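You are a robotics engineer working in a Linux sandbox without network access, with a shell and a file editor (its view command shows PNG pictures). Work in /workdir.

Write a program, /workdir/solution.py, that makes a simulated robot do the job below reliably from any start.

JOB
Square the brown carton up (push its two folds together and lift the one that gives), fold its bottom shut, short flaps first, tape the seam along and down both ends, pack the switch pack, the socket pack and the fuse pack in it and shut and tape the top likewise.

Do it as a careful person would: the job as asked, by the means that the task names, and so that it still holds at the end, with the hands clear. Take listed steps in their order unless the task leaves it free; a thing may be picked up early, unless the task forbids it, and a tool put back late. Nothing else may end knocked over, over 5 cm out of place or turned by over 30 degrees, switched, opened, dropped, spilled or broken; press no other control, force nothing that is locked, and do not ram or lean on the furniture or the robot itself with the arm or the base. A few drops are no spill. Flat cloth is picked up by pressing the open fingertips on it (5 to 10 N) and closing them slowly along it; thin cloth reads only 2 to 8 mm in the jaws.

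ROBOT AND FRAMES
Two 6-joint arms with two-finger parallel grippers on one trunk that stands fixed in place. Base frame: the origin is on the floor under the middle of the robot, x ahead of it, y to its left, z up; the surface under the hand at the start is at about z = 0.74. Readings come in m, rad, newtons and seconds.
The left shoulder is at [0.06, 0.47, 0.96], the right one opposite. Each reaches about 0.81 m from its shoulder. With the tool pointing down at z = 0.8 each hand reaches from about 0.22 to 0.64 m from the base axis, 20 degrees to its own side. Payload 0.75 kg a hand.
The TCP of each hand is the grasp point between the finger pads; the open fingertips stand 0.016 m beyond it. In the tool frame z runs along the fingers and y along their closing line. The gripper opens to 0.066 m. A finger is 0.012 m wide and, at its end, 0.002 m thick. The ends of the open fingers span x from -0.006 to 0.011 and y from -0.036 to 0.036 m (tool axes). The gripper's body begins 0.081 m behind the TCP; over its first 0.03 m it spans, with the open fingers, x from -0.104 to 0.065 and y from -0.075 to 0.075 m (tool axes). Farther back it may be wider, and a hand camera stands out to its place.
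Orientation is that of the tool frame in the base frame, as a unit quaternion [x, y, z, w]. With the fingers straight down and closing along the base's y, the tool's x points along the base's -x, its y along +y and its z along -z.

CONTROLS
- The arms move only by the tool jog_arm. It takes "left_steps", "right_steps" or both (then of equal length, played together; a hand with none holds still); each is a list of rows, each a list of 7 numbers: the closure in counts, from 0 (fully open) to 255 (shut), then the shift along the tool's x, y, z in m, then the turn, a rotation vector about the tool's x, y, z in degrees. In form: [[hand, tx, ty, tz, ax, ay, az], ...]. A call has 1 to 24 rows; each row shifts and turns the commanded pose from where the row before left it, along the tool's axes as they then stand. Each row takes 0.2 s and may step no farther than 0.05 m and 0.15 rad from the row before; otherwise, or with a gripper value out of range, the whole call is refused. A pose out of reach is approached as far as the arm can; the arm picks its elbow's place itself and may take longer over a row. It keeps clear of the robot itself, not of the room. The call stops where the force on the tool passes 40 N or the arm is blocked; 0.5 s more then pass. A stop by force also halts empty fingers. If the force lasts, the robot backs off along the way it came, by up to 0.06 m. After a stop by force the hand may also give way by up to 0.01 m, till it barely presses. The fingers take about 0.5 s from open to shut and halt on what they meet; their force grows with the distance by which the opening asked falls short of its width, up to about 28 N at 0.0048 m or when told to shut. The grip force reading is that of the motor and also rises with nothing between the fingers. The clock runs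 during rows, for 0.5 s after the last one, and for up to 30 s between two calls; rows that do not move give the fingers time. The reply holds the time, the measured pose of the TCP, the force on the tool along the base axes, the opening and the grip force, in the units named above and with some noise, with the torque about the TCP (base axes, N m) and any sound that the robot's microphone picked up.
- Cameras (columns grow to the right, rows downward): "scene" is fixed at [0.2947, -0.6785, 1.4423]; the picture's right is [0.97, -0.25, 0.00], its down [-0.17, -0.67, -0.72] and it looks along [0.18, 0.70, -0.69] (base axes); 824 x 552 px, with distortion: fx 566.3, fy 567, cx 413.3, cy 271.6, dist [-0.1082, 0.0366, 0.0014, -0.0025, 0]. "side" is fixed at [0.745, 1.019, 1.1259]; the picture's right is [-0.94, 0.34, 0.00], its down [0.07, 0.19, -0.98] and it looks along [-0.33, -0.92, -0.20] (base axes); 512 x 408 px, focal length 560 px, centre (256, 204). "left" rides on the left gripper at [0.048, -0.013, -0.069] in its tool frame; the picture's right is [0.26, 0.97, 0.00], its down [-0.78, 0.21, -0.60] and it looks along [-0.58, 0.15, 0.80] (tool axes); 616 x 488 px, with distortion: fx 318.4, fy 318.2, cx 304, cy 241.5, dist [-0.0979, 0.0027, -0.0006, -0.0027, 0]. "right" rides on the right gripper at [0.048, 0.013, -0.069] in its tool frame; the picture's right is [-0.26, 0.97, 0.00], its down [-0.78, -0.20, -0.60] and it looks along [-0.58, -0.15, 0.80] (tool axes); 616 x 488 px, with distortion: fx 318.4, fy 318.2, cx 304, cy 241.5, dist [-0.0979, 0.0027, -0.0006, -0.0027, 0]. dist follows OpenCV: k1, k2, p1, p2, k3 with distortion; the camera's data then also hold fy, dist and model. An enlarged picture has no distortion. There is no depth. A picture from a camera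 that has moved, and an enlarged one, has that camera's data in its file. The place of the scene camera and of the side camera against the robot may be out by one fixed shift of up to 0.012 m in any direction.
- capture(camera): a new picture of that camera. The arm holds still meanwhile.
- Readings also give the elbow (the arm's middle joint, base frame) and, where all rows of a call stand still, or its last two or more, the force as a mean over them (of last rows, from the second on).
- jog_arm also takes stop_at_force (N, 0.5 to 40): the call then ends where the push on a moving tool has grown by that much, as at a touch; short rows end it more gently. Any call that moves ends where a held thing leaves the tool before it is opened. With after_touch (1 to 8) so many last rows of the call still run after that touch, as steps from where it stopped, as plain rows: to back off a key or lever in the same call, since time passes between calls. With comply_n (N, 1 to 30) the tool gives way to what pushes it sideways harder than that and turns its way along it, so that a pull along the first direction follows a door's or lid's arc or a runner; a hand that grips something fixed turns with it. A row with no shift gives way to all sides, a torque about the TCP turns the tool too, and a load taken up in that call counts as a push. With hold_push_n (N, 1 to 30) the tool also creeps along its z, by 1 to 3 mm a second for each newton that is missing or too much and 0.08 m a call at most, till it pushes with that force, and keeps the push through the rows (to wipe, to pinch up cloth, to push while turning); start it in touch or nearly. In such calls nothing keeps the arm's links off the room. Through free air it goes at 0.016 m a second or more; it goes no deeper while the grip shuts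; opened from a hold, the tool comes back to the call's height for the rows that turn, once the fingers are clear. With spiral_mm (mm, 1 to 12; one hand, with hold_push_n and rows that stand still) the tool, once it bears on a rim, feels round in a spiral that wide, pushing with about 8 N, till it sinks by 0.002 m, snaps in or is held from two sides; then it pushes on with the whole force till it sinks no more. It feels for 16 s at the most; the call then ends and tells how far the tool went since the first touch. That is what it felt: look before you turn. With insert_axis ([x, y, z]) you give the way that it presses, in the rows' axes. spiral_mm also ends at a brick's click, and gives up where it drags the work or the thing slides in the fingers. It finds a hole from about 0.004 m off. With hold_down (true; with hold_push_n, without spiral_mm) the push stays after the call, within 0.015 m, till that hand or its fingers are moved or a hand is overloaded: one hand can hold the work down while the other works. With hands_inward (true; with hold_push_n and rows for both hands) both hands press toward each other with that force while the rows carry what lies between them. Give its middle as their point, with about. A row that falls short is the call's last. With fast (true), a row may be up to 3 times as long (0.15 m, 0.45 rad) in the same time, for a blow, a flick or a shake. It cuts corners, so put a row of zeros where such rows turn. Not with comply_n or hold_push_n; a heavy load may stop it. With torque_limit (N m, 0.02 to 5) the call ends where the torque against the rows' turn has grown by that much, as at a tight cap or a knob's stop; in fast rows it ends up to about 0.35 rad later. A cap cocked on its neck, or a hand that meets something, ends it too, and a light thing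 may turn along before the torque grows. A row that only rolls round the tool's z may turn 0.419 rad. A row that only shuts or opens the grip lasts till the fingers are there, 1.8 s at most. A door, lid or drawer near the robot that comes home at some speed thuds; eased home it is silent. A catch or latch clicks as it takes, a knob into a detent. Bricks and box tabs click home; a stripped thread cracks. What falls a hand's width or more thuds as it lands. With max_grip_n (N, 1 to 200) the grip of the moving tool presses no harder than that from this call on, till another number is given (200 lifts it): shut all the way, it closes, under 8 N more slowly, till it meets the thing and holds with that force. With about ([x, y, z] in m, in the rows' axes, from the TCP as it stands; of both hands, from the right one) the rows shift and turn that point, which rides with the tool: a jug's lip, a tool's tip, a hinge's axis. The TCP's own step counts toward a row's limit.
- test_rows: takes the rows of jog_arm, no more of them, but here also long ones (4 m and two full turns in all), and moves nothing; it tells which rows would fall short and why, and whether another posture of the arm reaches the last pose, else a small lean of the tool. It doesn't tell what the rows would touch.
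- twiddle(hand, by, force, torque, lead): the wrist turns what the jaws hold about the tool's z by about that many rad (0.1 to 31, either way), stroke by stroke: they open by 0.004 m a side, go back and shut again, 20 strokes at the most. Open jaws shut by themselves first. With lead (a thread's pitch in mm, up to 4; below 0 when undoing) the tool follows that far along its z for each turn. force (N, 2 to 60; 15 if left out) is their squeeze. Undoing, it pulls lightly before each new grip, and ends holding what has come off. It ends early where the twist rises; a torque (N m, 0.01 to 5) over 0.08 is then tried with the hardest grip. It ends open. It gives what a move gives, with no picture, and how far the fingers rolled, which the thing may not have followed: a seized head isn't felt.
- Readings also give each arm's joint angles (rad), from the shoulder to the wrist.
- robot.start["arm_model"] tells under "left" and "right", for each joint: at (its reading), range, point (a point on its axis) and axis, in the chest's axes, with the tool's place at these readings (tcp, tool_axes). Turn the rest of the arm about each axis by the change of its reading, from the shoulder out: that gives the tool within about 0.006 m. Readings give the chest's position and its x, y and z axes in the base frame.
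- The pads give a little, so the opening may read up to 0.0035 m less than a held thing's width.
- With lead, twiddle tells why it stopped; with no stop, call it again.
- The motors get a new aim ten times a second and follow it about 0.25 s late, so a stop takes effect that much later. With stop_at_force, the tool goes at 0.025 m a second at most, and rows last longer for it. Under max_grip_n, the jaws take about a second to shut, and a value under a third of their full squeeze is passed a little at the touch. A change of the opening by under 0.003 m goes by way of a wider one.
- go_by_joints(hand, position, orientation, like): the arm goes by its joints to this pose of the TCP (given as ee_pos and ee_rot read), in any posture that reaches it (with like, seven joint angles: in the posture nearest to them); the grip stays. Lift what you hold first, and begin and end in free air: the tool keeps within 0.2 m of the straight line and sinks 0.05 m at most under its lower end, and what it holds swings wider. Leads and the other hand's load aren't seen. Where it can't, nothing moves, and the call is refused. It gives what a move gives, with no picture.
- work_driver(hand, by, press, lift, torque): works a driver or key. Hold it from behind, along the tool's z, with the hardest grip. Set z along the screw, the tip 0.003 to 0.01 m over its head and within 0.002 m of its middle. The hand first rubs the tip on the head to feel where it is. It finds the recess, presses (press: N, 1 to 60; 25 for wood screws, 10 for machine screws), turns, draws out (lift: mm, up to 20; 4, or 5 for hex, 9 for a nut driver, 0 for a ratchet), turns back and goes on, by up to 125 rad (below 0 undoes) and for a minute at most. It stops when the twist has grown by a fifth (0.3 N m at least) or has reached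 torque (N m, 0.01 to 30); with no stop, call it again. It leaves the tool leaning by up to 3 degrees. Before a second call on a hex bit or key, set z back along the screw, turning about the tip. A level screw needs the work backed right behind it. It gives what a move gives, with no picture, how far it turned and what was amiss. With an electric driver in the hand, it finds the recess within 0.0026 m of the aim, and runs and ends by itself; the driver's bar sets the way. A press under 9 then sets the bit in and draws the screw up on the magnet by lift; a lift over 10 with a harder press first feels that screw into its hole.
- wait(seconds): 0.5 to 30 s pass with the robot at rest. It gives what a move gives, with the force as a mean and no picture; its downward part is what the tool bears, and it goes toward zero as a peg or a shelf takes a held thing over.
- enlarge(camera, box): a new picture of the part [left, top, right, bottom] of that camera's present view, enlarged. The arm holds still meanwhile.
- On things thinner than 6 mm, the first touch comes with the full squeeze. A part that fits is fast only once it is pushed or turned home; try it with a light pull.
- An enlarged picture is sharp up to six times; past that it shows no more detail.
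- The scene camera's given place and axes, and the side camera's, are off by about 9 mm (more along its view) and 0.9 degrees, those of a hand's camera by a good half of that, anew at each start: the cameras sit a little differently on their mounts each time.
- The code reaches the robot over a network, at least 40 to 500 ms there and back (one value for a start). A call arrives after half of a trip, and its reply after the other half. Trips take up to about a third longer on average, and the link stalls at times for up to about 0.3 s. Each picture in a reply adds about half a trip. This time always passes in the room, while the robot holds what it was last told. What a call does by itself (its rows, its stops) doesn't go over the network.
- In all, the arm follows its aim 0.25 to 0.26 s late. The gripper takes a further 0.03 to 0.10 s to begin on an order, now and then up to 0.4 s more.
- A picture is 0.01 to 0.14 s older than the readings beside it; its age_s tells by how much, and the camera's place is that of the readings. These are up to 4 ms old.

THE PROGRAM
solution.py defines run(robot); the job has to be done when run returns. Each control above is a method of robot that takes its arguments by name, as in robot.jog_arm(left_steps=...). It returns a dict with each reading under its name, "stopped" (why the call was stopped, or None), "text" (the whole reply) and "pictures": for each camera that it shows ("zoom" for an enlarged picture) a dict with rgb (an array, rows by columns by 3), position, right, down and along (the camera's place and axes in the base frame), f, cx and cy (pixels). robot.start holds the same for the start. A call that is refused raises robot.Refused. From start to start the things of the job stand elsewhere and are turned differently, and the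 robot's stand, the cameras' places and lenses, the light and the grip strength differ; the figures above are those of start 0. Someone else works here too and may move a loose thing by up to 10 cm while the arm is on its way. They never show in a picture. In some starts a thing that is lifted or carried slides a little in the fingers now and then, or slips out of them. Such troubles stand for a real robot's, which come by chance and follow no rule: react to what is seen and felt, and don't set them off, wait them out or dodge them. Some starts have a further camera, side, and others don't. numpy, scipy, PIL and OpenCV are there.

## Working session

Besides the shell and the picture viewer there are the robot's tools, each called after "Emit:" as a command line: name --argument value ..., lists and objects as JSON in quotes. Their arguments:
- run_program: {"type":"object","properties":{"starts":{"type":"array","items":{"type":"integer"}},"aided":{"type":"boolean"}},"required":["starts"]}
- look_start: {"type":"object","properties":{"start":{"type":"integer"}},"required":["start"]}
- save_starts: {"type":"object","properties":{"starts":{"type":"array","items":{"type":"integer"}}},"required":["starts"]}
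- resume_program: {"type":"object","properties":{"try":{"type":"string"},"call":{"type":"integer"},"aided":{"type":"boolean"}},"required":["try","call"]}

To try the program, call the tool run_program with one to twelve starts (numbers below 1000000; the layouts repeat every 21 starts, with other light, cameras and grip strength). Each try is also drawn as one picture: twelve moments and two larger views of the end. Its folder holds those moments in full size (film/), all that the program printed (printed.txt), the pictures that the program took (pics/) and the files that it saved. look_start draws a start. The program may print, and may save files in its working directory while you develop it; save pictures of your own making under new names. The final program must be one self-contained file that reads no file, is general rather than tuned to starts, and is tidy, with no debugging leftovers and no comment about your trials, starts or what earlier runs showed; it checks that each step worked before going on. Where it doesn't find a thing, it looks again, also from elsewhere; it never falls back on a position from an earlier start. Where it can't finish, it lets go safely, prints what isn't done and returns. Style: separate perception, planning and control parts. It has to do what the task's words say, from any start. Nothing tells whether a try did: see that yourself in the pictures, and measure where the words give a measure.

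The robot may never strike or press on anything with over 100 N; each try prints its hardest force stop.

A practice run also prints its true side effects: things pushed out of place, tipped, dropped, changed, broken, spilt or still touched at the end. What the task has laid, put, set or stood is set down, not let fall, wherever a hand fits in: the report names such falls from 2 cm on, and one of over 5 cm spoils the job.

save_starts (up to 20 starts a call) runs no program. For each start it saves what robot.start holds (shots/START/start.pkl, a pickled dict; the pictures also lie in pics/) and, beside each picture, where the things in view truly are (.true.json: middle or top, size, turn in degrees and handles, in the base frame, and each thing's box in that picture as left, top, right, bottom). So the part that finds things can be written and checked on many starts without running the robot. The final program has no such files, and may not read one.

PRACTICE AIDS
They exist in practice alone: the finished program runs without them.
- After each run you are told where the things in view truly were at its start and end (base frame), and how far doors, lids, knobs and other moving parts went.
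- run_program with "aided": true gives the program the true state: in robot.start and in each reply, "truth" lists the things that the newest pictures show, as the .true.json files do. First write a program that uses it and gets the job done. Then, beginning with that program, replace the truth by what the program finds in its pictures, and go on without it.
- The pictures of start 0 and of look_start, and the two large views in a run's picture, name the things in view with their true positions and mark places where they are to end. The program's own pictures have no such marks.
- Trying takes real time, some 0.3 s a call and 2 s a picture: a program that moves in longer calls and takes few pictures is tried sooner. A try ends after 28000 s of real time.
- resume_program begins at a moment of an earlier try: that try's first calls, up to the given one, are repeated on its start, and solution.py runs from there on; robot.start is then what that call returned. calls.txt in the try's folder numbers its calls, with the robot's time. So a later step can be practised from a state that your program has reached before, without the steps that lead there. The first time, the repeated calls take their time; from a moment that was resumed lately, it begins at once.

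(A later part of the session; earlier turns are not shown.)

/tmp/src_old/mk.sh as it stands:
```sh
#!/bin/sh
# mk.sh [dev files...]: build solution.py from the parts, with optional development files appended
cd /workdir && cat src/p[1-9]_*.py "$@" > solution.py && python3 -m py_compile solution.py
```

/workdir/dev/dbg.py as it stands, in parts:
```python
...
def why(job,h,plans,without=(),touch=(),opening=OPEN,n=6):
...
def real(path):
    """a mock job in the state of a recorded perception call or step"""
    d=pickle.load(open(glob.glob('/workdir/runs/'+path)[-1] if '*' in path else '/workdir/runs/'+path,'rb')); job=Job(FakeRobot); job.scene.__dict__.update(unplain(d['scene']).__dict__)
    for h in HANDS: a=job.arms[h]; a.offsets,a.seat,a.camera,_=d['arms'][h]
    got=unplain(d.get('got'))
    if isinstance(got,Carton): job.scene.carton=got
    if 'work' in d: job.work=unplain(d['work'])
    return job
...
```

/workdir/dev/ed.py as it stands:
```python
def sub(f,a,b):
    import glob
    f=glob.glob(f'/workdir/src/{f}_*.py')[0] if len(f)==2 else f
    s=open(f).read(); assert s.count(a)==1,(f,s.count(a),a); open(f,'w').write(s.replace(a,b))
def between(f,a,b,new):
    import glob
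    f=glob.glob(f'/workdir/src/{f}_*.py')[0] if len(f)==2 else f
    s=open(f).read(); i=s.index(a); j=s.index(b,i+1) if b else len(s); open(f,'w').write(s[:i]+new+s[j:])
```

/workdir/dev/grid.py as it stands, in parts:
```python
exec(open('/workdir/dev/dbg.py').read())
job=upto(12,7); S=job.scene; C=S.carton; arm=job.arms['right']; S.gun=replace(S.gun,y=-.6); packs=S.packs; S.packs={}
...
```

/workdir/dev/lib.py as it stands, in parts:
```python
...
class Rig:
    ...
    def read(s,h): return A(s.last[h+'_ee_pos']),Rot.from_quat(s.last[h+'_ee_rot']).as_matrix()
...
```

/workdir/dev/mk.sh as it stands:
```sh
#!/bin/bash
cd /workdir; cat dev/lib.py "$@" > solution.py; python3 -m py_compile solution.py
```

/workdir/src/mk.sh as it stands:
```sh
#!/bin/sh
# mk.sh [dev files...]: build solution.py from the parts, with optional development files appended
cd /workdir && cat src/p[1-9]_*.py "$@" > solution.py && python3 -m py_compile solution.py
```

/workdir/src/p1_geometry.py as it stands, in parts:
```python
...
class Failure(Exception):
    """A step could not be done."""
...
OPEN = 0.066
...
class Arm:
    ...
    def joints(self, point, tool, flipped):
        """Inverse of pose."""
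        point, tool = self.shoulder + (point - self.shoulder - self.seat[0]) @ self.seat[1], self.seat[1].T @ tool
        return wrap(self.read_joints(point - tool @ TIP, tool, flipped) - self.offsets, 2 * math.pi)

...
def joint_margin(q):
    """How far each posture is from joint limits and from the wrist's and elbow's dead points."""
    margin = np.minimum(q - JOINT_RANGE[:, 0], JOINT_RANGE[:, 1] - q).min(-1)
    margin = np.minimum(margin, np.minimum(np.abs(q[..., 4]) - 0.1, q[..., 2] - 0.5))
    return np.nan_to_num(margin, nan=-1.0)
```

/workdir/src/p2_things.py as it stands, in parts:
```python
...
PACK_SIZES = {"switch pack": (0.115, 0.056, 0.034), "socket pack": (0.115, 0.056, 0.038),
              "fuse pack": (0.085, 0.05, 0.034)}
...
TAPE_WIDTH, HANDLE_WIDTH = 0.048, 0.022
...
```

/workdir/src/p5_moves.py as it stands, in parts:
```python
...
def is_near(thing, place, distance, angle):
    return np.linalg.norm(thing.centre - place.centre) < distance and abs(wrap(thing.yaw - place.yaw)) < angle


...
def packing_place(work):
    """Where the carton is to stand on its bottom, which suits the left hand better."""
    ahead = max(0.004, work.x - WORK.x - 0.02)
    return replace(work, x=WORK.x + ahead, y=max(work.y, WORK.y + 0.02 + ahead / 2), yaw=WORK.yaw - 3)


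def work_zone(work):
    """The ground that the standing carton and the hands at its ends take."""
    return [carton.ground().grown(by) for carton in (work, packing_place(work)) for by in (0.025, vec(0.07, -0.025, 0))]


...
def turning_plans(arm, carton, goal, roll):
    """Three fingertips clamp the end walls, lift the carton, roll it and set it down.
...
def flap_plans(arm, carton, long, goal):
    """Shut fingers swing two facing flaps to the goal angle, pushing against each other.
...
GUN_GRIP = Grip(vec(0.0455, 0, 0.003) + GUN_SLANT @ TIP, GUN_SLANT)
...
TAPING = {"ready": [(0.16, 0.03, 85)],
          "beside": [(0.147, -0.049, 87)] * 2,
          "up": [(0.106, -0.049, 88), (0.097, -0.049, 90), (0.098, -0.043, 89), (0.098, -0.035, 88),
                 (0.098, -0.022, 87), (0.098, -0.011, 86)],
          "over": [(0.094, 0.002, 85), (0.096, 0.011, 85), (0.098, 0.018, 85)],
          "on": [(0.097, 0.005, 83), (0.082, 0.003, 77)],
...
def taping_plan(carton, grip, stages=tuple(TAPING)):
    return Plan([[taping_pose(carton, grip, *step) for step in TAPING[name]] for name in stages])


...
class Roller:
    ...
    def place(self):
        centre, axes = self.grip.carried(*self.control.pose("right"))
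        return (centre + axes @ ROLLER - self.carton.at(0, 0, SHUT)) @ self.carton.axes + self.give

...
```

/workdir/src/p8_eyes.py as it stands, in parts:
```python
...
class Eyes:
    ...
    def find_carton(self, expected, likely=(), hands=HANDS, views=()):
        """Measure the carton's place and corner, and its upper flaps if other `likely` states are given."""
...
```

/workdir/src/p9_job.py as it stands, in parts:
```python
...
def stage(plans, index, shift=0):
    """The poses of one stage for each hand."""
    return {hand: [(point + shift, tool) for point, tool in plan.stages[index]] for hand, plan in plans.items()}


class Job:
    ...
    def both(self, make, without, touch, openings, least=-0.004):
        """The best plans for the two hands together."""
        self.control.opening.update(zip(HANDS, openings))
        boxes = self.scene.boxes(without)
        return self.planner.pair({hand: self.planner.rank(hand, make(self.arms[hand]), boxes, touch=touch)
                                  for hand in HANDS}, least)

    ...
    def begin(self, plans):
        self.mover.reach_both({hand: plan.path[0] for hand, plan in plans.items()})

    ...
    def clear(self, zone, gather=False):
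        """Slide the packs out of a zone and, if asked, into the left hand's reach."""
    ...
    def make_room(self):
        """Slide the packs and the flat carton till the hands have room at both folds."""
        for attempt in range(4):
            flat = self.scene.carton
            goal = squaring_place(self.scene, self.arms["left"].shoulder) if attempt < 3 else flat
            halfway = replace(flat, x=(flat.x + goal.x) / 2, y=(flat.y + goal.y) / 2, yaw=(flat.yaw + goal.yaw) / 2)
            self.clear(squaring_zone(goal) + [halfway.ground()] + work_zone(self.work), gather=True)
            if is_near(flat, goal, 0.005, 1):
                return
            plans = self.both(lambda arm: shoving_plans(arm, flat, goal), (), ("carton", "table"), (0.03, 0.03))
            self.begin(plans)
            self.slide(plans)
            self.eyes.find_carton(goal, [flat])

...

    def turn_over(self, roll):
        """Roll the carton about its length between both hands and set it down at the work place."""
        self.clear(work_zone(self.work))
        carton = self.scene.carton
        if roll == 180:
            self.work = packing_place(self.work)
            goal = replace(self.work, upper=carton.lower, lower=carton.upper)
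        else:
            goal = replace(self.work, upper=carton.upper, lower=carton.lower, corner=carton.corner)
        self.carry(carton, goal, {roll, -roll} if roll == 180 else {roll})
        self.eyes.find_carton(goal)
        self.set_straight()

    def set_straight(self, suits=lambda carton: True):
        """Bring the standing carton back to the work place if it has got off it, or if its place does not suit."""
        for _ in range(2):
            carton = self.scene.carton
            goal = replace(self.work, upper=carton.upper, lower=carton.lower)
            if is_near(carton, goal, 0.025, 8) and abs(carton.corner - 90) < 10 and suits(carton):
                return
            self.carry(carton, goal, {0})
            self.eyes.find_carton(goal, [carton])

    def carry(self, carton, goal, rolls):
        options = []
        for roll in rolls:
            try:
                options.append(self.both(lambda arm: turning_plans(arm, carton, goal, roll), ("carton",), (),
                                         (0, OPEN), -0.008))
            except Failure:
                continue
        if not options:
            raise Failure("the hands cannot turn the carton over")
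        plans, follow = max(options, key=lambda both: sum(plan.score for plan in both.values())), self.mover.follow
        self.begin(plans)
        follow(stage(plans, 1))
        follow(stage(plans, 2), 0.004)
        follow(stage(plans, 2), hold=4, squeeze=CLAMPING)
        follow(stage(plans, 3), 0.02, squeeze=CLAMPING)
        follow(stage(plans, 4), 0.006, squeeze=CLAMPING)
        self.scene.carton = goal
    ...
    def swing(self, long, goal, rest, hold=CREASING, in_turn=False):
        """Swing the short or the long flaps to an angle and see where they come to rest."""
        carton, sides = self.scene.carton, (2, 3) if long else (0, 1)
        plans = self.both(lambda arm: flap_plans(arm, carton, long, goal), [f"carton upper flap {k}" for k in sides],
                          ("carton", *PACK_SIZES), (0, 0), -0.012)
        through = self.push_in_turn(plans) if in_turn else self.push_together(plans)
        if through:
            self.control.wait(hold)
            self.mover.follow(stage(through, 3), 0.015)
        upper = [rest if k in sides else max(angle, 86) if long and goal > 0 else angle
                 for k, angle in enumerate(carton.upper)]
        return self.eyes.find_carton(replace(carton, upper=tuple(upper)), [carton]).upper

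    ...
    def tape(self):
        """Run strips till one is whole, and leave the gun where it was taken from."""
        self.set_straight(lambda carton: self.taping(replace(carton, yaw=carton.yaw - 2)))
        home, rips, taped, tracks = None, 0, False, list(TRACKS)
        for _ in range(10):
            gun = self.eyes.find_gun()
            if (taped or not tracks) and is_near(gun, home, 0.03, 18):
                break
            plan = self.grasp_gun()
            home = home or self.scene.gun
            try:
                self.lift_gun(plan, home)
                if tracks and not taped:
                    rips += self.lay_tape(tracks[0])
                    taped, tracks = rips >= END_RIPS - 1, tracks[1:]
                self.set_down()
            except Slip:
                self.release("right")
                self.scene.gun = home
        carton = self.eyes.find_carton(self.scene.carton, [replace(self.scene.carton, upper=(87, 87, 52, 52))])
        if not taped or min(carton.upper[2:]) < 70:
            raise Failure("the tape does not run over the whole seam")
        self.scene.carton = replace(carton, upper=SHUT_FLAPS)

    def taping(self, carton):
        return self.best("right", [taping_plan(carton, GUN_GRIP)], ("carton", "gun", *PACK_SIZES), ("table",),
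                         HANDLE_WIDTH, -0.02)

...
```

```bash
cd /workdir && cat > /tmp/e.py <<'E'
exec(open('/workdir/dev/ed.py').read())
between('p9','    def turn_over(self, roll):','        self.begin(plans)\n        follow(stage(plans, 1))\n','''    def turn_over(self, roll):
        """Roll the carton about its length between both hands and set it down at the work place."""
        def turned(carton):
            if roll == 180:
                return replace(self.work, upper=carton.lower, lower=carton.upper), (180, -180)
            return replace(self.work, upper=carton.upper, lower=carton.lower, corner=carton.corner), (roll,)

        self.clear(work_zone(self.work))
        if roll == 180:
            self.work = packing_place(self.work)
            self.set_straight(lambda carton: self.carrying(carton, *turned(carton)))
        goal, rolls = turned(self.scene.carton)
        self.carry(goal, rolls)
        self.eyes.find_carton(goal)
        self.set_straight(self.in_place)

    def in_place(self, carton):
        return is_near(carton, self.work, 0.025, 8) and abs(carton.corner - 90) < 10

    def set_straight(self, suits):
        """Bring the standing carton to the work place, unless it suits as it stands."""
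        for _ in range(2):
            carton = self.scene.carton
            if suits(carton):
                return
            goal = replace(self.work, upper=carton.upper, lower=carton.lower)
            self.carry(goal, (0,))
            self.eyes.find_carton(goal, [carton])

    def carrying(self, carton, goal, rolls):
        """The best plans for taking the carton to the goal with one of the rolls, or None."""
        options = []
        for roll in rolls:
            try:
                options.append(self.both(lambda arm: turning_plans(arm, carton, goal, roll), ("carton",), (),
                                         (0, OPEN), -0.008))
            except Failure:
                continue
        return max(options, key=lambda plans: sum(plan.score for plan in plans.values()), default=None)

    def carry(self, goal, rolls):
        plans, follow = self.carrying(self.scene.carton, goal, rolls), self.mover.follow
        if plans is None:
            raise Failure("the hands cannot carry the carton")
''')
sub('p9','self.set_straight(lambda carton: self.taping(replace(carton, yaw=carton.yaw - 2)))','self.set_straight(lambda carton: self.in_place(carton) and self.taping(replace(carton, yaw=carton.yaw - 2)))')
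E
cat dev/ed.py; cp src/p9_job.py /tmp/p9_bak.py; python3 /tmp/e.py; diff /tmp/p9_bak.py src/p9_job.py; grep -n "carry\|set_straight" dev/*.py | head -20
```

```text
def sub(f,a,b):
    import glob
    f=glob.glob(f'/workdir/src/{f}_*.py')[0] if len(f)==2 else f
    s=open(f).read(); assert s.count(a)==1,(f,s.count(a),a); open(f,'w').write(s.replace(a,b))
def between(f,a,b,new):
    import glob
    f=glob.glob(f'/workdir/src/{f}_*.py')[0] if len(f)==2 else f
    s=open(f).read(); i=s.index(a); j=s.index(b,i+1) if b else len(s); open(f,'w').write(s[:i]+new+s[j:])
205a206,210
>         def turned(carton):
>             if roll == 180:
>                 return replace(self.work, upper=carton.lower, lower=carton.upper), (180, -180)
>             return replace(self.work, upper=carton.upper, lower=carton.lower, corner=carton.corner), (roll,)
> 
207d211
<         carton = self.scene.carton
210,213c214,216
<             goal = replace(self.work, upper=carton.lower, lower=carton.upper)
<         else:
<             goal = replace(self.work, upper=carton.upper, lower=carton.lower, corner=carton.corner)
<         self.carry(carton, goal, {roll, -roll} if roll == 180 else {roll})
---
>             self.set_straight(lambda carton: self.carrying(carton, *turned(carton)))
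>         goal, rolls = turned(self.scene.carton)
>         self.carry(goal, rolls)
215c218,221
<         self.set_straight()
---
>         self.set_straight(self.in_place)
> 
>     def in_place(self, carton):
>         return is_near(carton, self.work, 0.025, 8) and abs(carton.corner - 90) < 10
217,218c223,224
<     def set_straight(self, suits=lambda carton: True):
<         """Bring the standing carton back to the work place if it has got off it, or if its place does not suit."""
---
>     def set_straight(self, suits):
>         """Bring the standing carton to the work place, unless it suits as it stands."""
221,222c227
<             goal = replace(self.work, upper=carton.upper, lower=carton.lower)
<             if is_near(carton, goal, 0.025, 8) and abs(carton.corner - 90) < 10 and suits(carton):
---
>             if suits(carton):
224c229,230
<             self.carry(carton, goal, {0})
---
>             goal = replace(self.work, upper=carton.upper, lower=carton.lower)
>             self.carry(goal, (0,))
227c233,234
<     def carry(self, carton, goal, rolls):
---
>     def carrying(self, carton, goal, rolls):
>         """The best plans for taking the carton to the goal with one of the rolls, or None."""
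235,237c242,247
<         if not options:
<             raise Failure("the hands cannot turn the carton over")
<         plans, follow = max(options, key=lambda both: sum(plan.score for plan in both.values())), self.mover.follow
---
>         return max(options, key=lambda plans: sum(plan.score for plan in plans.values()), default=None)
> 
>     def carry(self, goal, rolls):
>         plans, follow = self.carrying(self.scene.carton, goal, rolls), self.mover.follow
>         if plans is None:
>             raise Failure("the hands cannot carry the carton")
421c431
<         self.set_straight(lambda carton: self.taping(replace(carton, yaw=carton.yaw - 2)))
---
>         self.set_straight(lambda carton: self.in_place(carton) and self.taping(replace(carton, yaw=carton.yaw - 2)))
```

```bash
cd /workdir && src/mk.sh && head -c 1500 dev/mock.py; cat > /tmp/t.py <<'E'
exec(open('/workdir/dev/dbg.py').read())
job=real('079_start23/state5.pkl')
c0=job.scene.carton; job.scene.packs={}
def feas(c,goal,rolls):
    p=job.carrying(c,goal,rolls)
    return min(joint_margin(q.path).min() for q in p.values()) if p else -1
wx=float(sys.argv[1])
for wy,wyaw in ((-.09,-40),(-.05,-34)):
  work=replace(job.work,x=wx,y=wy,yaw=wyaw); pp=packing_place(work); goal=replace(pp,upper=c0.lower,lower=c0.upper); mid=replace(pp,upper=c0.upper,lower=c0.lower)
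  print('work',wx,wy,wyaw,'roll 0')
  for dx in (0,.02):
    print(dx,' | '.join(' '.join('%5.2f'%feas(replace(c0,x=wx+dx,y=wy+dy,yaw=wyaw+dyaw),mid,(0,)) for dyaw in (0,7,14)) for dy in (-.015,0,.02)),flush=True)
  print('180')
  for dx in (-.01,.01):
    print(dx,' | '.join(' '.join('%5.2f'%feas(replace(c0,x=pp.x+dx,y=pp.y+dy,yaw=pp.yaw+dyaw),goal,(180,-180)) for dyaw in (-4,0,4)) for dy in (-.01,.01)),flush=True)
E
(OMP_NUM_THREADS=1 python3 /tmp/t.py .44 > /tmp/a.txt 2>&1 & OMP_NUM_THREADS=1 python3 /tmp/t.py .41 > /tmp/b.txt 2>&1; wait); cat /tmp/a.txt /tmp/b.txt
```

```text
# dry run of the planning on a layout, with a perfect robot and perfect eyes
exec(open('/workdir/dev/off.py').read())
import json,traceback
class FakeRobot:
    class Refused(Exception): pass
    start={}
def layout(n):
    T={}
    for f in glob.glob(f'/workdir/shots/{n}/pics/*.true.json'):
        for x in json.load(open(f))['things']: T[x['name']]=x
    for f in glob.glob('/workdir/runs/*/state1.pkl'):
        if int(f.split('start')[1].split('/')[0])%21==n: T.update({k:v for k,v in pickle.load(open(f,'rb'))['truth'].items() if 'gun' in k})
    c=T['brown carton']; cc=np.array(c['centre'])+.075*heading(c['yaw'])
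    packs={k:Pack(k,*T[k]['centre'][:2],T[k]['yaw'],s) for k,s in PACK_SIZES.items()}
    rng=np.random.default_rng(n); C=Carton(cc[0],cc[1],c['yaw'])
    if 'red tape gun' in T and 'handles' in T['red tape gun']: g=T['red tape gun']; G=Gun(*g['handles'][0][:2],g['yaw'])
    else:
        while True:
            G=Gun(rng.uniform(.33,.5),rng.uniform(-.52,-.33),rng.uniform(-12,20))
            if gap(laid(outline(C.ground().half),vec(C.x,C.y,C.yaw)),G.boxes())>.02: break
    left=max(p.boxes()[0].corners()[:,1].max() for p in packs.values()); left={0:.229,1:.175,2:.223,3:.272,4:.28,9:.186,11:.275,16:.175,18:.274,19:.231,5:.265,6:.345,7:.3,8:.215,10:.2,12:.32,13:.22,14:.21,15:.16,17:.34}.get(n,left+.025)
    far=max(p.boxes()[0].corners()[:,0].max() for p in packs.values())+.03
    return C,G,packs,block('table',({0:.19,1:.19,2:.345,6:.26,11:.245,12:.2,13:.19,14:.29,work 0.44 -0.09 -40 roll 0
0  0.21  0.16  0.03 |  0.20  0.15 -1.00 |  0.19  0.15 -1.00
0.02  0.22  0.12 -1.00 |  0.21  0.10 -1.00 |  0.19  0.07 -1.00
180
-0.01  0.11  0.09  0.11 |  0.11  0.09  0.11
0.01  0.11  0.07  0.11 |  0.11  0.11  0.11
work 0.44 -0.05 -34 roll 0
0  0.16 -1.00 -1.00 |  0.16 -1.00 -1.00 |  0.14 -1.00 -1.00
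0.02  0.09 -1.00 -1.00 |  0.06 -1.00 -1.00 | -1.00 -1.00 -1.00
180
-0.01  0.11  0.09  0.11 |  0.11  0.09  0.11
0.01  0.11  0.07  0.11 |  0.11  0.11  0.11
work 0.41 -0.09 -40 roll 0
0  0.25  0.20  0.16 |  0.25  0.21  0.17 |  0.25  0.19  0.16
0.02  0.24  0.19  0.10 |  0.22  0.20  0.07 |  0.20  0.17  0.03
180
-0.01  0.08  0.15  0.23 |  0.09  0.14  0.23
0.01  0.07  0.11  0.19 |  0.08  0.11  0.18
work 0.41 -0.05 -34 roll 0
0  0.20  0.17 -1.00 |  0.24  0.15 -1.00 |  0.21  0.10 -1.00
0.02  0.19  0.05 -1.00 |  0.17 -1.00 -1.00 |  0.16 -1.00 -1.00
180
-0.01  0.09  0.14  0.22 |  0.09  0.14  0.22
0.01  0.08  0.11  0.18 |  0.09  0.11  0.18
```

```bash
cd /workdir && cat > /tmp/t.py <<'E'
exec(open('/workdir/dev/dbg.py').read())
job=real('079_start23/state5.pkl')
c0=job.scene.carton; job.scene.packs={}
def tp(c):
    job.scene.carton=c
    p=job.taping(c)
    return joint_margin(p.path).min() if p else -1
def fl(c):
    out=[]
    for long,goal,up in ((False,158,(0,0,0,0)),(True,94,(88,88,0,0))):
        job.scene.carton=cc=replace(c,upper=up); sides=(2,3) if long else (0,1)
        try:
            p=job.both(lambda arm: flap_plans(arm, cc, long, goal), [f"carton upper flap {k}" for k in sides],("carton", *PACK_SIZES), (0, 0), -0.012)
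            out.append(min(joint_margin(q.path).min() for q in p.values()))
        except Failure: out.append(-1)
    return min(out)
f={'t':tp,'f':fl}[sys.argv[1]]
for x in (.38,.41,.44,.455):
  for y in (-.1,-.09,-.07,-.05):
    print(x,y,' '.join('%5.2f'%f(replace(c0,x=x,y=y,yaw=yaw)) for yaw in (-52,-49,-46,-43,-40,-37,-34,-31)),flush=True)
E
(OMP_NUM_THREADS=1 python3 /tmp/t.py t > /tmp/a.txt 2>&1 & OMP_NUM_THREADS=1 python3 /tmp/t.py f > /tmp/b.txt 2>&1; wait); cat /tmp/a.txt; echo; cat /tmp/b.txt
```

```text
0.38 -0.1 -1.00  0.08  0.29  0.42  0.53  0.63  0.63  0.62
0.38 -0.09 -1.00 -1.00  0.19  0.34  0.46  0.57  0.64  0.63
0.38 -0.07 -1.00 -1.00 -1.00  0.14  0.30  0.43  0.54  0.64
0.38 -0.05 -1.00 -1.00 -1.00 -1.00  0.08  0.26  0.40  0.51
0.41 -0.1 -1.00  0.09  0.27  0.40  0.51  0.61  0.62  0.55
0.41 -0.09 -1.00 -1.00  0.16  0.32  0.44  0.55  0.60  0.53
0.41 -0.07 -1.00 -1.00 -1.00  0.11  0.28  0.41  0.53  0.47
0.41 -0.05 -1.00 -1.00 -1.00 -1.00  0.05  0.24  0.38  0.41
0.44 -0.1 -1.00 -1.00  0.22  0.36  0.48  0.52  0.44  0.34
0.44 -0.09 -1.00 -1.00  0.10  0.28  0.41  0.49  0.41  0.31
0.44 -0.07 -1.00 -1.00 -1.00  0.04  0.24  0.38  0.35  0.24
0.44 -0.05 -1.00 -1.00 -1.00 -1.00 -1.00  0.20  0.27  0.14
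0.455 -0.1 -1.00 -1.00  0.18  0.34  0.46  0.42  0.32  0.21
0.455 -0.09 -1.00 -1.00  0.06  0.25  0.39  0.39  0.29  0.17
0.455 -0.07 -1.00 -1.00 -1.00 -1.00  0.21  0.32  0.21  0.07
0.455 -0.05 -1.00 -1.00 -1.00 -1.00 -1.00  0.17  0.11 -1.00

0.38 -0.1  0.26  0.23  0.20  0.18  0.17  0.18  0.20  0.23
0.38 -0.09  0.28  0.24  0.21  0.19  0.18  0.18  0.20  0.23
0.38 -0.07  0.30  0.27  0.24  0.21  0.20  0.19  0.21  0.23
0.38 -0.05  0.31  0.30  0.26  0.24  0.22  0.21  0.22  0.23
0.41 -0.1  0.25  0.22  0.20  0.19  0.20  0.21  0.24  0.27
0.41 -0.09  0.26  0.23  0.21  0.20  0.20  0.21  0.24  0.27
0.41 -0.07  0.29  0.26  0.24  0.22  0.22  0.22  0.24  0.27
0.41 -0.05  0.30  0.29  0.26  0.24  0.24  0.24  0.25  0.27
0.44 -0.1  0.24  0.22  0.22  0.22  0.23  0.25  0.29  0.30
0.44 -0.09  0.26  0.24  0.23  0.22  0.24  0.26  0.28  0.30
0.44 -0.07  0.29  0.26  0.25  0.24  0.25  0.26  0.29  0.30
0.44 -0.05  0.30  0.29  0.28  0.27  0.27  0.19  0.24  0.28
0.455 -0.1  0.25  0.23  0.23  0.24  0.25  0.28  0.30  0.30
0.455 -0.09  0.26  0.25  0.24  0.24  0.26  0.28  0.30  0.29
0.455 -0.07  0.29  0.27  0.26  0.26  0.27  0.23  0.28  0.30
0.455 -0.05  0.29  0.30  0.29  0.28  0.15  0.20  0.25  0.30
```

```bash
cd /workdir && tail -c +1500 dev/mock.py; cat dev/mall.sh; OMP_NUM_THREADS=1 python3 dev/mock.py 2 -v | tail -30
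```

```text
,16:.18,18:.284,19:.24}.get(n,.235),left-.76,-1),(1,left,2)),far
LOG=[]
class MControl(Control):
    def __init__(s,robot):
        s.robot=robot; s.arms={h:Arm(h) for h in HANDS}; s.sounds=[]; s.opening={h:OPEN for h in HANDS}; s.adrift=set(); s.calls=0; s.nrows=0; s.w={}
        s.aim={'left':vec(.881,.166,1.454,0,1.545,.878),'right':vec(1.052,.244,1.229,0,1.688,1.045)}; s.worst=1
    def measured(s,h): return s.aim[h]
    def take_over(s,h): pass
    def settle(s,h): pass
    def wait(s,t): s.nrows+=5*t
    def width(s,h): return .022 if h=='right' else .053
    def play(s,paths,hold=0,**o):
        n=max(len(p) for p in paths.values())+hold; s.calls+=-(-n//24); s.nrows+=n+3
        for h,p in paths.items():
            p=np.array(p)
            if len(p)>2 and (np.abs(np.diff(p,axis=0)).max(1)==0).sum()>0 and len(paths)==1: print('   !! held still',h,[f.name for f in traceback.extract_stack()[-5:-1]])
            s.aim[h]=p[-1]
        s.sounds+=['rip'] if len(s.arms['right'].held) else []
_roll=Roller.roll; Roller.roll=lambda s,w,face=None,step=.004:_roll(s,w,None,step)
class MEyes(Eyes):
    def __init__(s,control,mover,scene):
        s.control,s.mover,s.planner,s.scene=control,mover,mover.planner,scene; s.pics=0
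        s.mounts=pickle.load(open('/workdir/runs/057_start19/survey.pkl','rb'))[1]
        for h in HANDS: control.arms[h].camera=s.mounts[h]
    def survey(s):
        S=s.scene; S.carton,S.gun,S.packs,S.table,far=layout(N); S.fixtures=[block('leaflet',(max(far,.68),-.3,TABLE),(1,.1,1.05))]
        for h in HANDS: s.control.aim[h]=np.array(SURVEY[h][-1])
        s.mover.park('left')
    def take(s,h):
        s.pics+=1; a=s.control.arms[h]; v=type('V',(),{})(); v.position=a.pose(s.control.aim[h],at=a.camera[0])[0]; return v
    def short_flap(s,c,*a): return c
    def find_held(s,*a): return None
    def spot(s,*a,**kw): return (1,0,0,0)
    def fit(s,make,starts,*a): return starts[0],1
if __name__=='__main__':
    Control,Eyes=MControl,MEyes
    def spy(cls,name,show):
        f=getattr(cls,name)
        def g(s,*a,**k):
            r=f(s,*a,**k); t=show(s,r,*a)
            if t: print('   ',t)
            return r
        setattr(cls,name,g)
    V='-v' in sys.argv
    spy(Job,'slide',lambda s,r,P:' '.join('slide %s %s -> %s op %.3f'%(h,p.stages[1][0][0],p.stages[2][0][0],p.label) for h,p in P.items()))
    spy(Planner,'pair',lambda s,r,*a:(V or min(p.room for p in r.values())<0 or min(joint_margin(p.path).min() for p in r.values())<.06) and ' '.join('%s room %.3f margin %.2f cost %.2f'%(h[0],p.room,joint_margin(p.path).min(),p.cost) for h,p in r.items())+' '+sys._getframe(3).f_code.co_name)
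    spy(Mover,'try_reach',lambda s,r,h,*a:not r and 'no way '+h+' '+sys._getframe(2).f_code.co_name+' '+sys._getframe(3).f_code.co_name)
    spy(Job,'begin_alone',lambda s,r,h,p,*a:(V or p.room<0 or joint_margin(p.path).min()<.04) and '%s room %.3f margin %.2f %s'%(h[0],p.room,joint_margin(p.path).min(),sys._getframe(2).f_code.co_name))
    for N in [int(a) for a in sys.argv[1:] if a.isdigit()]:
        job=Job(FakeRobot); t0=time.time(); print('== layout',N)
        try:
            for name,f in job.steps():
                t=time.time(); f()
                if V: print(name,'%.0fs'%(time.time()-t),job.control.calls,job.eyes.pics)
            job.withdraw(); print('ok %.0fs calls %d pics %d robot %.0fs'%(time.time()-t0,job.control.calls,job.eyes.pics,job.control.nrows/5))
        except Failure as e: print('FAILED',name,e,[f.name for f in traceback.extract_tb(e.__traceback__)])
#!/bin/bash
cd /workdir; export OMP_NUM_THREADS=1
python3 dev/mock.py 0 1 2 3 4 5 6 7 8 9 > /tmp/m1.txt 2>&1 & python3 dev/mock.py 10 11 12 13 14 15 16 17 18 19 > /tmp/m2.txt 2>&1; wait
cat /tmp/m1.txt /tmp/m2.txt | python3 -c "
import sys,re
for part in sys.stdin.read().split('== layout ')[1:]:
    L=part.splitlines(); print(L[0],'slides',sum('slide l' in l or 'slide r' in l for l in L),L[-1][:150])
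"
    l room 0.041 margin 0.12 cost 0.42 r room 0.038 margin 0.10 cost 0.52 carrying
    l room 0.041 margin 0.12 cost 0.42 r room 0.039 margin 0.20 cost 1.06 carrying
    l room 0.041 margin 0.12 cost 0.42 r room 0.038 margin 0.10 cost 0.52 carrying
    l room 0.041 margin 0.12 cost 0.42 r room 0.039 margin 0.20 cost 1.06 carrying
    l room 0.023 margin 0.36 cost 0.30 r room 0.016 margin 0.13 cost 0.65 carrying
    l room 0.023 margin 0.36 cost 0.30 r room 0.016 margin 0.13 cost 0.65 carrying
stand the carton on its bottom 12s 178 23
    l room 0.055 margin 0.37 cost 0.00 r room 0.056 margin 0.26 cost 0.00 swing
    l room 0.092 margin 0.55 cost 0.00 r room 0.125 margin 0.56 cost 0.00 swing
open the top flaps wide 1s 209 27
    l room 0.012 margin 0.22 put_in
    l room 0.002 margin 0.14 put_in
pack the switch pack 2s 226 32
    l room 0.033 margin 0.29 put_in
    l room 0.002 margin 0.26 put_in
pack the socket pack 1s 242 37
    l room 0.011 margin 0.10 put_in
    l room -0.001 margin 0.16 put_in
pack the fuse pack 1s 258 42
    l room 0.025 margin 0.18 cost 0.00 r room 0.025 margin 0.25 cost 0.00 swing
    l room 0.018 margin 0.17 cost 0.20 r room -0.002 margin 0.25 cost 0.20 tuck
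    l room 0.041 margin 0.48 cost 0.00 r room 0.067 margin 0.25 cost 0.20 swing
   !! held still right ['fold_top', 'swing', 'push_in_turn', 'follow']
fold the top shut 1s 315 48
    l room 0.014 margin 0.20 cost 0.36 r room 0.010 margin 0.15 cost 0.65 carrying
    l room 0.014 margin 0.20 cost 0.36 r room 0.010 margin 0.15 cost 0.65 carrying
    r room 0.015 margin 0.05 grasp_gun
    r room 0.070 margin 0.18 lay_tape
tape the top 7s 398 58
ok 32s calls 400 pics 58 robot 933s
```

```bash
cd /workdir && cat src/p1_geometry.py
```

```text
"""Square up a flat carton, fold and tape its bottom, pack three packs, fold and tape its top.

Parts: geometry, models of the robot and the things, control, planning, perception, the job.
Lengths are in metres; angles in degrees, except joint angles, which are in radians.
"""
import itertools
import math
from dataclasses import dataclass, field, replace
from functools import cached_property

import cv2
import numpy as np
from scipy import ndimage
from scipy.optimize import least_squares
from scipy.spatial.transform import Rotation


class Failure(Exception):
    """A step could not be done."""


class Slip(Failure):
    """A thing has left the hand that carried it."""


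class Snag(Failure):
    """A tool does not get on with its work."""


# ======================================================================================
# Geometry
# ======================================================================================

X, Y, Z = np.eye(3)


def vec(*values):
    return np.array(values, float)


def unit(v):
    v = np.asarray(v, float)
    return v / np.linalg.norm(v, axis=-1, keepdims=True)


def cos(degrees):
    return np.cos(np.radians(degrees))


def sin(degrees):
    return np.sin(np.radians(degrees))


def wrap(degrees, period=360):
    return (degrees + period / 2) % period - period / 2


def heading(degrees):
    return vec(cos(degrees), sin(degrees), 0)


def from_rotvec(v):
    return Rotation.from_rotvec(v).as_matrix()


def to_rotvec(matrix):
    return Rotation.from_matrix(matrix).as_rotvec()


def turn(axis, degrees):
    return from_rotvec(np.asarray(axis, float) * math.radians(degrees))


def axis_turns(axis, radians):
    """Rotation matrices about the coordinate axis of that index, one for each angle."""
    radians = np.asarray(radians, float)
    i, j = (axis + 1) % 3, (axis + 2) % 3
    out = np.zeros(radians.shape + (3, 3))
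    out[..., axis, axis] = 1
    out[..., i, i] = out[..., j, j] = np.cos(radians)
    out[..., j, i] = np.sin(radians)
    out[..., i, j] = -np.sin(radians)
    return out


def frame(z, y):
    """Axes with this z, and with y as near to the given direction as it can be."""
    z = unit(z)
    y = unit(y - z * (y @ z))
    return np.column_stack([np.cross(y, z), y, z])


def pointing(*slants):
    """The downward direction, slanted by so many degrees toward each given direction."""
    return unit(-Z + sum(direction * math.tan(math.radians(angle)) for direction, angle in slants))


def interpolate(poses, step=0.02, angle=0.1):
    """Positions and rotations along straight moves through the poses, the first one included."""
    points, rotations = [poses[0][0][None]], [poses[0][1][None]]
    for (p0, r0), (p1, r1) in zip(poses, poses[1:]):
        twist = to_rotvec(r0.T @ r1)
        count = max(1, math.ceil(max(np.linalg.norm(p1 - p0) / step, np.linalg.norm(twist) / angle) - 1e-6))
        share = np.arange(1, count + 1)[:, None] / count
        points.append(p0 + (p1 - p0) * share)
        rotations.append(r0 @ from_rotvec(twist * share))
    return np.concatenate(points), np.concatenate(rotations)


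CUBE = np.array(list(itertools.product((-1.0, 1.0), repeat=3)))


@dataclass
class Box:
    name: str
    centre: np.ndarray
    axes: np.ndarray
    half: np.ndarray

    def corners(self):
        return self.centre + (CUBE * self.half) @ self.axes.T

    def edges(self, spacing):
        """Points on the edges, as shares of the half sizes, and the edges' directions there."""
        points, directions = [], []
        for axis, direction in enumerate(np.eye(3)):
            count = int(2 * self.half[axis] / spacing)
            for corner in CUBE[CUBE[:, axis] < 0]:
                points += [corner + (2 * k + 1) / count * direction for k in range(count)]
            directions += [direction] * 4 * count
        return np.array(points), np.array(directions)

    def core(self):
        """Half sizes of a box that lies just inside."""
        return self.half - 0.0004

    def hides(self, points, eye):
        start = (points - self.centre) @ self.axes
        way = (eye - self.centre) @ self.axes - start + 1e-9
        near, far = (-self.core() - start) / way, (self.core() - start) / way
        enter, leave = np.minimum(near, far).max(-1), np.maximum(near, far).min(-1)
        return (enter < leave) & (leave > 0) & (enter < 1)

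    def distance(self, points):
        """Signed distance of points from the surface."""
        over = np.abs((points - self.centre) @ self.axes) - self.half
        return np.linalg.norm(np.maximum(over, 0), axis=-1) + np.minimum(over.max(-1), 0)

    def placed(self, origin, axes):
        return type(self)(self.name, origin + axes @ self.centre, axes @ self.axes, self.half)

    def grown(self, margin):
        return replace(self, half=self.half + margin)


class Drum(Box):
    """The cylinder about z that fills a box."""

    def corners(self):
        return self.centre + (self.edges(self.half[0] / 3)[0] * self.half) @ self.axes.T

    def edges(self, spacing):
        angles = np.linspace(0, 360, int(2 * math.pi * self.half[0] / spacing), endpoint=False)
        rim = np.column_stack([cos(angles), sin(angles), 0 * angles])
        return np.vstack([rim - Z, rim + Z]), np.tile(np.cross(Z, rim), (2, 1))

    def core(self):
        return self.half * vec(0.78, 0.78, 1) - 0.0004

    def distance(self, points):
        local = (points - self.centre) @ self.axes
        over = np.stack([np.hypot(local[..., 0], local[..., 1]), np.abs(local[..., 2])], -1) - self.half[1:]
        return np.linalg.norm(np.maximum(over, 0), axis=-1) + np.minimum(over.max(-1), 0)


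def block(name, low, high):
    low, high = vec(*low), vec(*high)
    return Box(name, (low + high) / 2, np.eye(3), np.abs(high - low) / 2)


# ======================================================================================
# Model of the robot
# ======================================================================================

HANDS = ("left", "right")
OPEN = 0.066
TIP = vec(0.002, 0, 0.016)                       # middle of the fingertips, from the TCP
TIP_WIDTH, TIP_THICKNESS = 0.012, 0.002
UPPER_ARM, FOREARM, HAND = math.hypot(0.3, 0.06), 0.3, 0.2
ELBOW_BEND = math.atan2(0.06, 0.3)
JOINT_RANGE = np.array([[-3.054, 3.054], [-1.815, 1.2217], [0.035, 3.107],
                        [-3.054, 3.054], [-1.8326, 2.199], [-3.054, 3.054]])
PLATFORM = block("platform", (-0.4, -0.75, 0.6), (0.172, 0.75, 0.832))
SELF_GUARD = 0.02                                # the robot keeps its fingers this far from its platform

# Spheres (x, y, z, radius) in the tool's frame; a finger's y counts from its pad.
FINGER_SPHERES = np.array([[0.002, 0.002, 0.010, 0.007], [0.002, 0.003, -0.003, 0.009],
                           [0.000, 0.005, -0.020, 0.013], [0.000, 0.006, -0.040, 0.018],
                           [0.000, 0.006, -0.064, 0.024]])
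BODY_SPHERES = np.array([[0, -0.066, -0.089, 0.012], [0, 0.066, -0.089, 0.012],
                         [0, -0.052, -0.098, 0.022], [0, 0.052, -0.098, 0.022],
                         [0, -0.018, -0.102, 0.027], [0, 0.018, -0.102, 0.027],
                         [0, 0, -0.135, 0.038], [0, 0, -0.17, 0.036], [0, 0, -0.205, 0.04],
                         [-0.048, 0, -0.135, 0.02], [-0.084, 0, -0.129, 0.03],
                         [0.053, 0.014, -0.082, 0.016], [0.036, 0.01, -0.105, 0.014]])
FINGERS = 2 * len(FINGER_SPHERES)                # the first spheres of an arm are its fingers


def other(hand):
    return HANDS[1 - HANDS.index(hand)]


class Arm:
    """Kinematics of one arm. Joint angles are as read; offsets and seat make poses true."""

    def __init__(self, hand):
        self.hand = hand
        self.mirror = -1 if hand == "left" else 1
        self.shoulder = vec(0.06, -0.47 * self.mirror, 0.96)
        self.offsets = np.zeros(6)
        self.seat = (np.zeros(3), np.eye(3))     # shift and turn of the whole arm on the trunk
        self.camera = None                       # (position, axes) in the tool's frame
        self.load = (0.0, np.zeros(3))           # mass held, and its centre in the tool's frame
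        self.held = np.zeros((0, 4))             # spheres of what is held, in the tool's frame

    def chain(self, q):
        """Elbow, wrist and the frames after joints 1, 3, 4 and 6."""
        base = axis_turns(2, self.mirror * q[..., 0])
        elbow = self.shoulder + UPPER_ARM * (base @ axis_turns(1, q[..., 1] + ELBOW_BEND))[..., 2]
        fore = base @ axis_turns(1, q[..., 1] + q[..., 2])
        rolled = fore @ axis_turns(2, self.mirror * q[..., 3])
        tool = rolled @ axis_turns(1, q[..., 4]) @ axis_turns(2, self.mirror * q[..., 5])
        return elbow, elbow + FOREARM * fore[..., 2], base, fore, rolled, tool

    def read_pose(self, q):
        """The TCP's pose as the robot reckons it."""
        _, wrist, *_, tool = self.chain(q)
        return wrist + HAND * tool[..., 2], tool

    def seated(self, points):
        return self.shoulder + self.seat[0] + (points - self.shoulder) @ self.seat[1].T

    def pose(self, q, at=TIP):
        """The true pose of the fingertips, or of another point of the tool."""
        point, tool = self.read_pose(q + self.offsets)
        return self.seated(point + tool @ at), self.seat[1] @ tool

    def read_joints(self, point, tool, flipped):
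        """Inverse of read_pose; NaN where the pose is out of reach."""
        reach = point - HAND * tool[..., 2] - self.shoulder
        azimuth = np.arctan2(reach[..., 1], reach[..., 0])
        cosine = ((reach ** 2).sum(-1) - UPPER_ARM ** 2 - FOREARM ** 2) / (2 * UPPER_ARM * FOREARM)
        bend = np.arccos(np.where(np.abs(cosine) < 1, cosine, np.nan))
        lift = (np.arctan2(np.hypot(reach[..., 0], reach[..., 1]), reach[..., 2])
                - np.arctan2(FOREARM * np.sin(bend), UPPER_ARM + FOREARM * cosine))
        rest = np.swapaxes(axis_turns(2, azimuth) @ axis_turns(1, lift + bend), -1, -2) @ tool
        sign = np.where(flipped, -1, 1)
        return np.stack([self.mirror * azimuth, lift - ELBOW_BEND, bend + ELBOW_BEND,
                         self.mirror * np.arctan2(sign * rest[..., 1, 2], sign * rest[..., 0, 2]),
                         sign * np.arccos(np.clip(rest[..., 2, 2], -1, 1)),
                         self.mirror * np.arctan2(sign * rest[..., 2, 1], -sign * rest[..., 2, 0])], -1)

    def joints(self, point, tool, flipped):
        """Inverse of pose."""
        point, tool = self.shoulder + (point - self.shoulder - self.seat[0]) @ self.seat[1], self.seat[1].T @ tool
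        return wrap(self.read_joints(point - tool @ TIP, tool, flipped) - self.offsets, 2 * math.pi)

    def torques(self, q, push):
        """Torques on each joint: that of gravity, and that which a push of the fingertips brings."""
        elbow, wrist, base, fore, rolled, tool = self.chain(q)
        axes = [self.mirror * Z, base[:, 1], base[:, 1], self.mirror * fore[:, 2], rolled[:, 1],
                self.mirror * tool[:, 2]]
        pivots = [self.shoulder, self.shoulder, elbow, wrist, wrist, wrist]
        masses = [(1, 0.8, self.shoulder + 0.68 * (elbow - self.shoulder)),
                  (2, 0.32, elbow + 0.35 * (wrist - elbow)), (3, 0.41, elbow + 0.85 * (wrist - elbow)),
                  (4, 0.12, wrist + 0.04 * tool[:, 2]), (5, 0.6, wrist + tool @ vec(-0.01, 0, 0.1)),
                  (5, self.load[0], wrist + tool @ (HAND * Z + self.load[1]))]
        moments = [sum(mass * (centre - pivot) for link, mass, centre in masses if link >= j)
                   for j, pivot in enumerate(pivots)]
        levers = wrist + tool @ (HAND * Z + TIP) - np.array(pivots)
        return (np.array([9.81 * np.cross(Z, np.array(moments)), np.cross(push, levers)]) * np.array(axes)).sum(-1)

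    def spheres(self, q, opening=OPEN):
        """Centres and radii of spheres that cover fingers, hand, forearm, upper arm and load."""
        elbow, wrist, *_, tool = self.chain(q + self.offsets)
        finger = FINGER_SPHERES + vec(0, opening / 2, 0, 0)
        local = np.vstack([finger, finger * vec(1, -1, 1, 1), BODY_SPHERES * vec(1, self.mirror, 1, 1), self.held])
        hand = (wrist + HAND * tool[..., 2])[..., None, :] + local[:, :3] @ np.swapaxes(tool, -1, -2)
        share = np.linspace(0, 0.84, 6)[:, None]
        fore = elbow[..., None, :] + (wrist - elbow)[..., None, :] * share
        upper = elbow[..., None, :] + (self.shoulder - elbow)[..., None, :] * share[1:5]
        radii = np.r_[local[:, 3], 0.06, 0.04, 0.035, 0.05, 0.05, 0.035, [0.04] * 4]
        return self.seated(np.concatenate([hand, fore, upper], -2)), radii

    def within_reach(self, point, tool, reach=0.578):
        """The tool, leant about its fingertips toward the shoulder as far as reach demands."""
        home = self.shoulder + self.seat[0] - point
        for _ in range(90):
            if np.linalg.norm(home + (HAND + TIP[2]) * tool[:, 2]) <= reach:
                break
            tool = turn(unit(np.cross(-tool[:, 2], home)), 0.6) @ tool
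        return tool


def joint_margin(q):
    """How far each posture is from joint limits and from the wrist's and elbow's dead points."""
    margin = np.minimum(q - JOINT_RANGE[:, 0], JOINT_RANGE[:, 1] - q).min(-1)
    margin = np.minimum(margin, np.minimum(np.abs(q[..., 4]) - 0.1, q[..., 2] - 0.5))
    return np.nan_to_num(margin, nan=-1.0)
```

```bash
cd /workdir && cat > /tmp/t.py <<'E'
exec(open('/workdir/dev/dbg.py').read())
job=real('079_start23/state5.pkl')
c0=job.scene.carton; job.scene.packs={}
a=job.arms['right']; print(a.offsets,a.seat)
for y,yaw in ((-.05,-43),(-.05,-40),(-.09,-40)):
  c=replace(c0,x=.42,y=y,yaw=yaw)
  p=taping_plan(c,GUN_GRIP)
  print(y,yaw)
  why(job,'right',[p],("carton", "gun"),('table',),HANDLE_WIDTH)
  if yaw==-43 or y==-.09:
   for n,s in zip(TAPING,p.stages):
    for P,T in s[:1]+s[-1:]: print(n,a.joints(P,T,False),a.joints(P,T,True))
E
OMP_NUM_THREADS=1 python3 /tmp/t.py
```

```text
[-0.008  0.002 -0.009  0.015 -0.016 -0.013] (array([ 0.   ,  0.001, -0.   ]), array([[ 1.   ,  0.   ,  0.003],
       [ 0.   ,  1.   , -0.002],
       [-0.003,  0.002,  1.   ]]))
-0.05 -43
right m -1.00 (0, False, np.int64(66), 67) [1.45  nan  nan  nan  nan  nan] gap 0.121 platform 42
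right m -5.61 (0, True, np.int64(66), 67) [1.45  nan  nan  nan  nan  nan] gap 0.121 platform 42
ready [ 0.499  0.266  1.143  0.181  1.005 -0.397] [ 0.499  0.266  1.143 -2.96  -0.973  2.744]
ready [ 0.499  0.266  1.143  0.181  1.005 -0.397] [ 0.499  0.266  1.143 -2.96  -0.973  2.744]
beside [ 0.501  0.256  1.424  0.264  0.752 -0.473] [ 0.501  0.256  1.424 -2.877 -0.72   2.668]
beside [ 0.501  0.256  1.424  0.264  0.752 -0.473] [ 0.501  0.256  1.424 -2.877 -0.72   2.668]
up [ 0.58   0.222  1.475  0.209  0.722 -0.365] [ 0.58   0.222  1.475 -2.933 -0.69   2.776]
up [ 0.626  0.198  1.379  0.107  0.823 -0.269] [ 0.626  0.198  1.379 -3.034 -0.791  2.873]
over [ 0.649  0.192  1.343  0.065  0.859 -0.232] [ 0.649  0.192  1.343 -3.077 -0.827  2.909]
over [ 0.64   0.199  1.28   0.069  0.915 -0.239] [ 0.64   0.199  1.28  -3.072 -0.884  2.903]
on [ 0.67   0.188  1.34   0.013  0.86  -0.207] [ 0.67   0.188  1.34  -3.129 -0.828  2.935]
on [ 0.79   0.169  1.381 -0.204  0.836 -0.047] [ 0.79   0.169  1.381  2.937 -0.804  3.095]
held [ 0.894  0.171  1.396 -0.388  0.85   0.092] [ 0.894  0.171  1.396  2.754 -0.818 -3.049]
held [ 1.017  0.194  1.377 -0.519  0.902  0.239] [ 1.017  0.194  1.377  2.622 -0.871 -2.903]
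along [ 1.144  0.244  1.338 -0.68   0.981  0.365] [ 1.144  0.244  1.338  2.462 -0.95  -2.777]
along [ 1.499  0.617  0.943 -1.036  1.366  0.464] [ 1.499  0.617  0.943  2.106 -1.334 -2.677]
last [ 1.542  0.717  0.804 -1.07   1.439  0.423] [ 1.542  0.717  0.804  2.071 -1.407 -2.719]
last [ 1.542  0.717  0.804 -1.07   1.439  0.423] [ 1.542  0.717  0.804  2.071 -1.407 -2.719]
round [ 1.573  0.811  0.651 -1.092  1.503  0.364] [ 1.573  0.811  0.651  2.049 -1.472 -2.778]
round [ 1.612  1.03   0.295 -1.133  1.611  0.224] [ 1.612  1.03   0.295  2.009 -1.58  -2.917]
down [ 1.582  0.832  0.693 -1.145  1.501  0.379] [ 1.582  0.832  0.693  1.996 -1.469 -2.762]
down [ 1.578  0.824  0.854 -1.173  1.438  0.508] [ 1.578  0.824  0.854  1.969 -1.407 -2.634]
cut [ 1.439  0.516  1.11  -0.872  1.184  0.613] [ 1.439  0.516  1.11   2.27  -1.152 -2.529]
cut [1.45  nan  nan  nan  nan  nan] [1.45  nan  nan  nan  nan  nan]
-0.05 -40
right m 0.03 (0, False, np.int64(66), 67) [ 1.454  0.596  0.53  -0.694  1.491  0.283] gap 0.141 platform 53
right m -5.61 (0, True, np.int64(21), 67) [ 0.876  0.17   1.397  2.816 -0.794 -3.14 ] gap 0.141 platform 53
-0.09 -40
right m 0.43 (0, False, np.int64(66), 67) [ 1.443  0.355  0.935 -0.705  1.357  0.38 ] gap 0.141 platform 53
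right m -5.63 (0, True, np.int64(22), 67) [ 0.846  0.066  1.541  2.814 -0.748  3.121] gap 0.141 platform 53
ready [ 0.407  0.241  1.179  0.295  1.03  -0.564] [ 0.407  0.241  1.179 -2.847 -0.998  2.577]
ready [ 0.407  0.241  1.179  0.295  1.03  -0.564] [ 0.407  0.241  1.179 -2.847 -0.998  2.577]
beside [ 0.409  0.233  1.456  0.396  0.792 -0.675] [ 0.409  0.233  1.456 -2.746 -0.76   2.467]
beside [ 0.409  0.233  1.456  0.396  0.792 -0.675] [ 0.409  0.233  1.456 -2.746 -0.76   2.467]
up [ 0.485  0.183  1.528  0.355  0.75  -0.584] [ 0.485  0.183  1.528 -2.787 -0.719  2.558]
up [ 0.53   0.149  1.446  0.247  0.834 -0.473] [ 0.53   0.149  1.446 -2.895 -0.802  2.668]
over [ 0.554  0.138  1.418  0.202  0.861 -0.432] [ 0.554  0.138  1.418 -2.939 -0.83   2.709]
over [ 0.544  0.145  1.355  0.2    0.918 -0.428] [ 0.544  0.145  1.355 -2.941 -0.886  2.713]
on [ 0.574  0.128  1.42   0.152  0.854 -0.407] [ 0.574  0.128  1.42  -2.989 -0.822  2.734]
on [ 0.697  0.086  1.491 -0.065  0.792 -0.243] [ 0.697  0.086  1.491  3.077 -0.761  2.898]
held [ 0.808  0.068  1.531 -0.269  0.776 -0.078] [ 0.808  0.068  1.531  2.872 -0.744  3.064]
held [ 0.943  0.067  1.545 -0.436  0.809  0.111] [ 0.943  0.067  1.545  2.706 -0.777 -3.03 ]
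along [ 1.087  0.094  1.543 -0.64   0.872  0.295] [ 1.087  0.094  1.543  2.501 -0.84  -2.847]
along [ 1.499  0.385  1.328 -1.069  1.244  0.573] [ 1.499  0.385  1.328  2.072 -1.212 -2.568]
last [ 1.55   0.457  1.251 -1.103  1.31   0.569] [ 1.55   0.457  1.251  2.039 -1.278 -2.573]
last [ 1.55   0.457  1.251 -1.103  1.31   0.569] [ 1.55   0.457  1.251  2.039 -1.278 -2.573]
round [ 1.585  0.515  1.176 -1.121  1.362  0.551] [ 1.585  0.515  1.176  2.021 -1.33  -2.591]
round [ 1.631  0.608  1.083 -1.153  1.422  0.541] [ 1.631  0.608  1.083  1.989 -1.39  -2.601]
down [ 1.596  0.546  1.204 -1.176  1.373  0.571] [ 1.596  0.546  1.204  1.966 -1.341 -2.571]
down [ 1.591  0.577  1.302 -1.216  1.326  0.683] [ 1.591  0.577  1.302  1.925 -1.294 -2.459]
cut [ 1.43   0.311  1.435 -0.905  1.06   0.671] [ 1.43   0.311  1.435  2.237 -1.028 -2.47 ]
cut [ 1.443  0.355  0.935 -0.705  1.357  0.38 ] [ 1.443  0.355  0.935  2.436 -1.326 -2.761]
```

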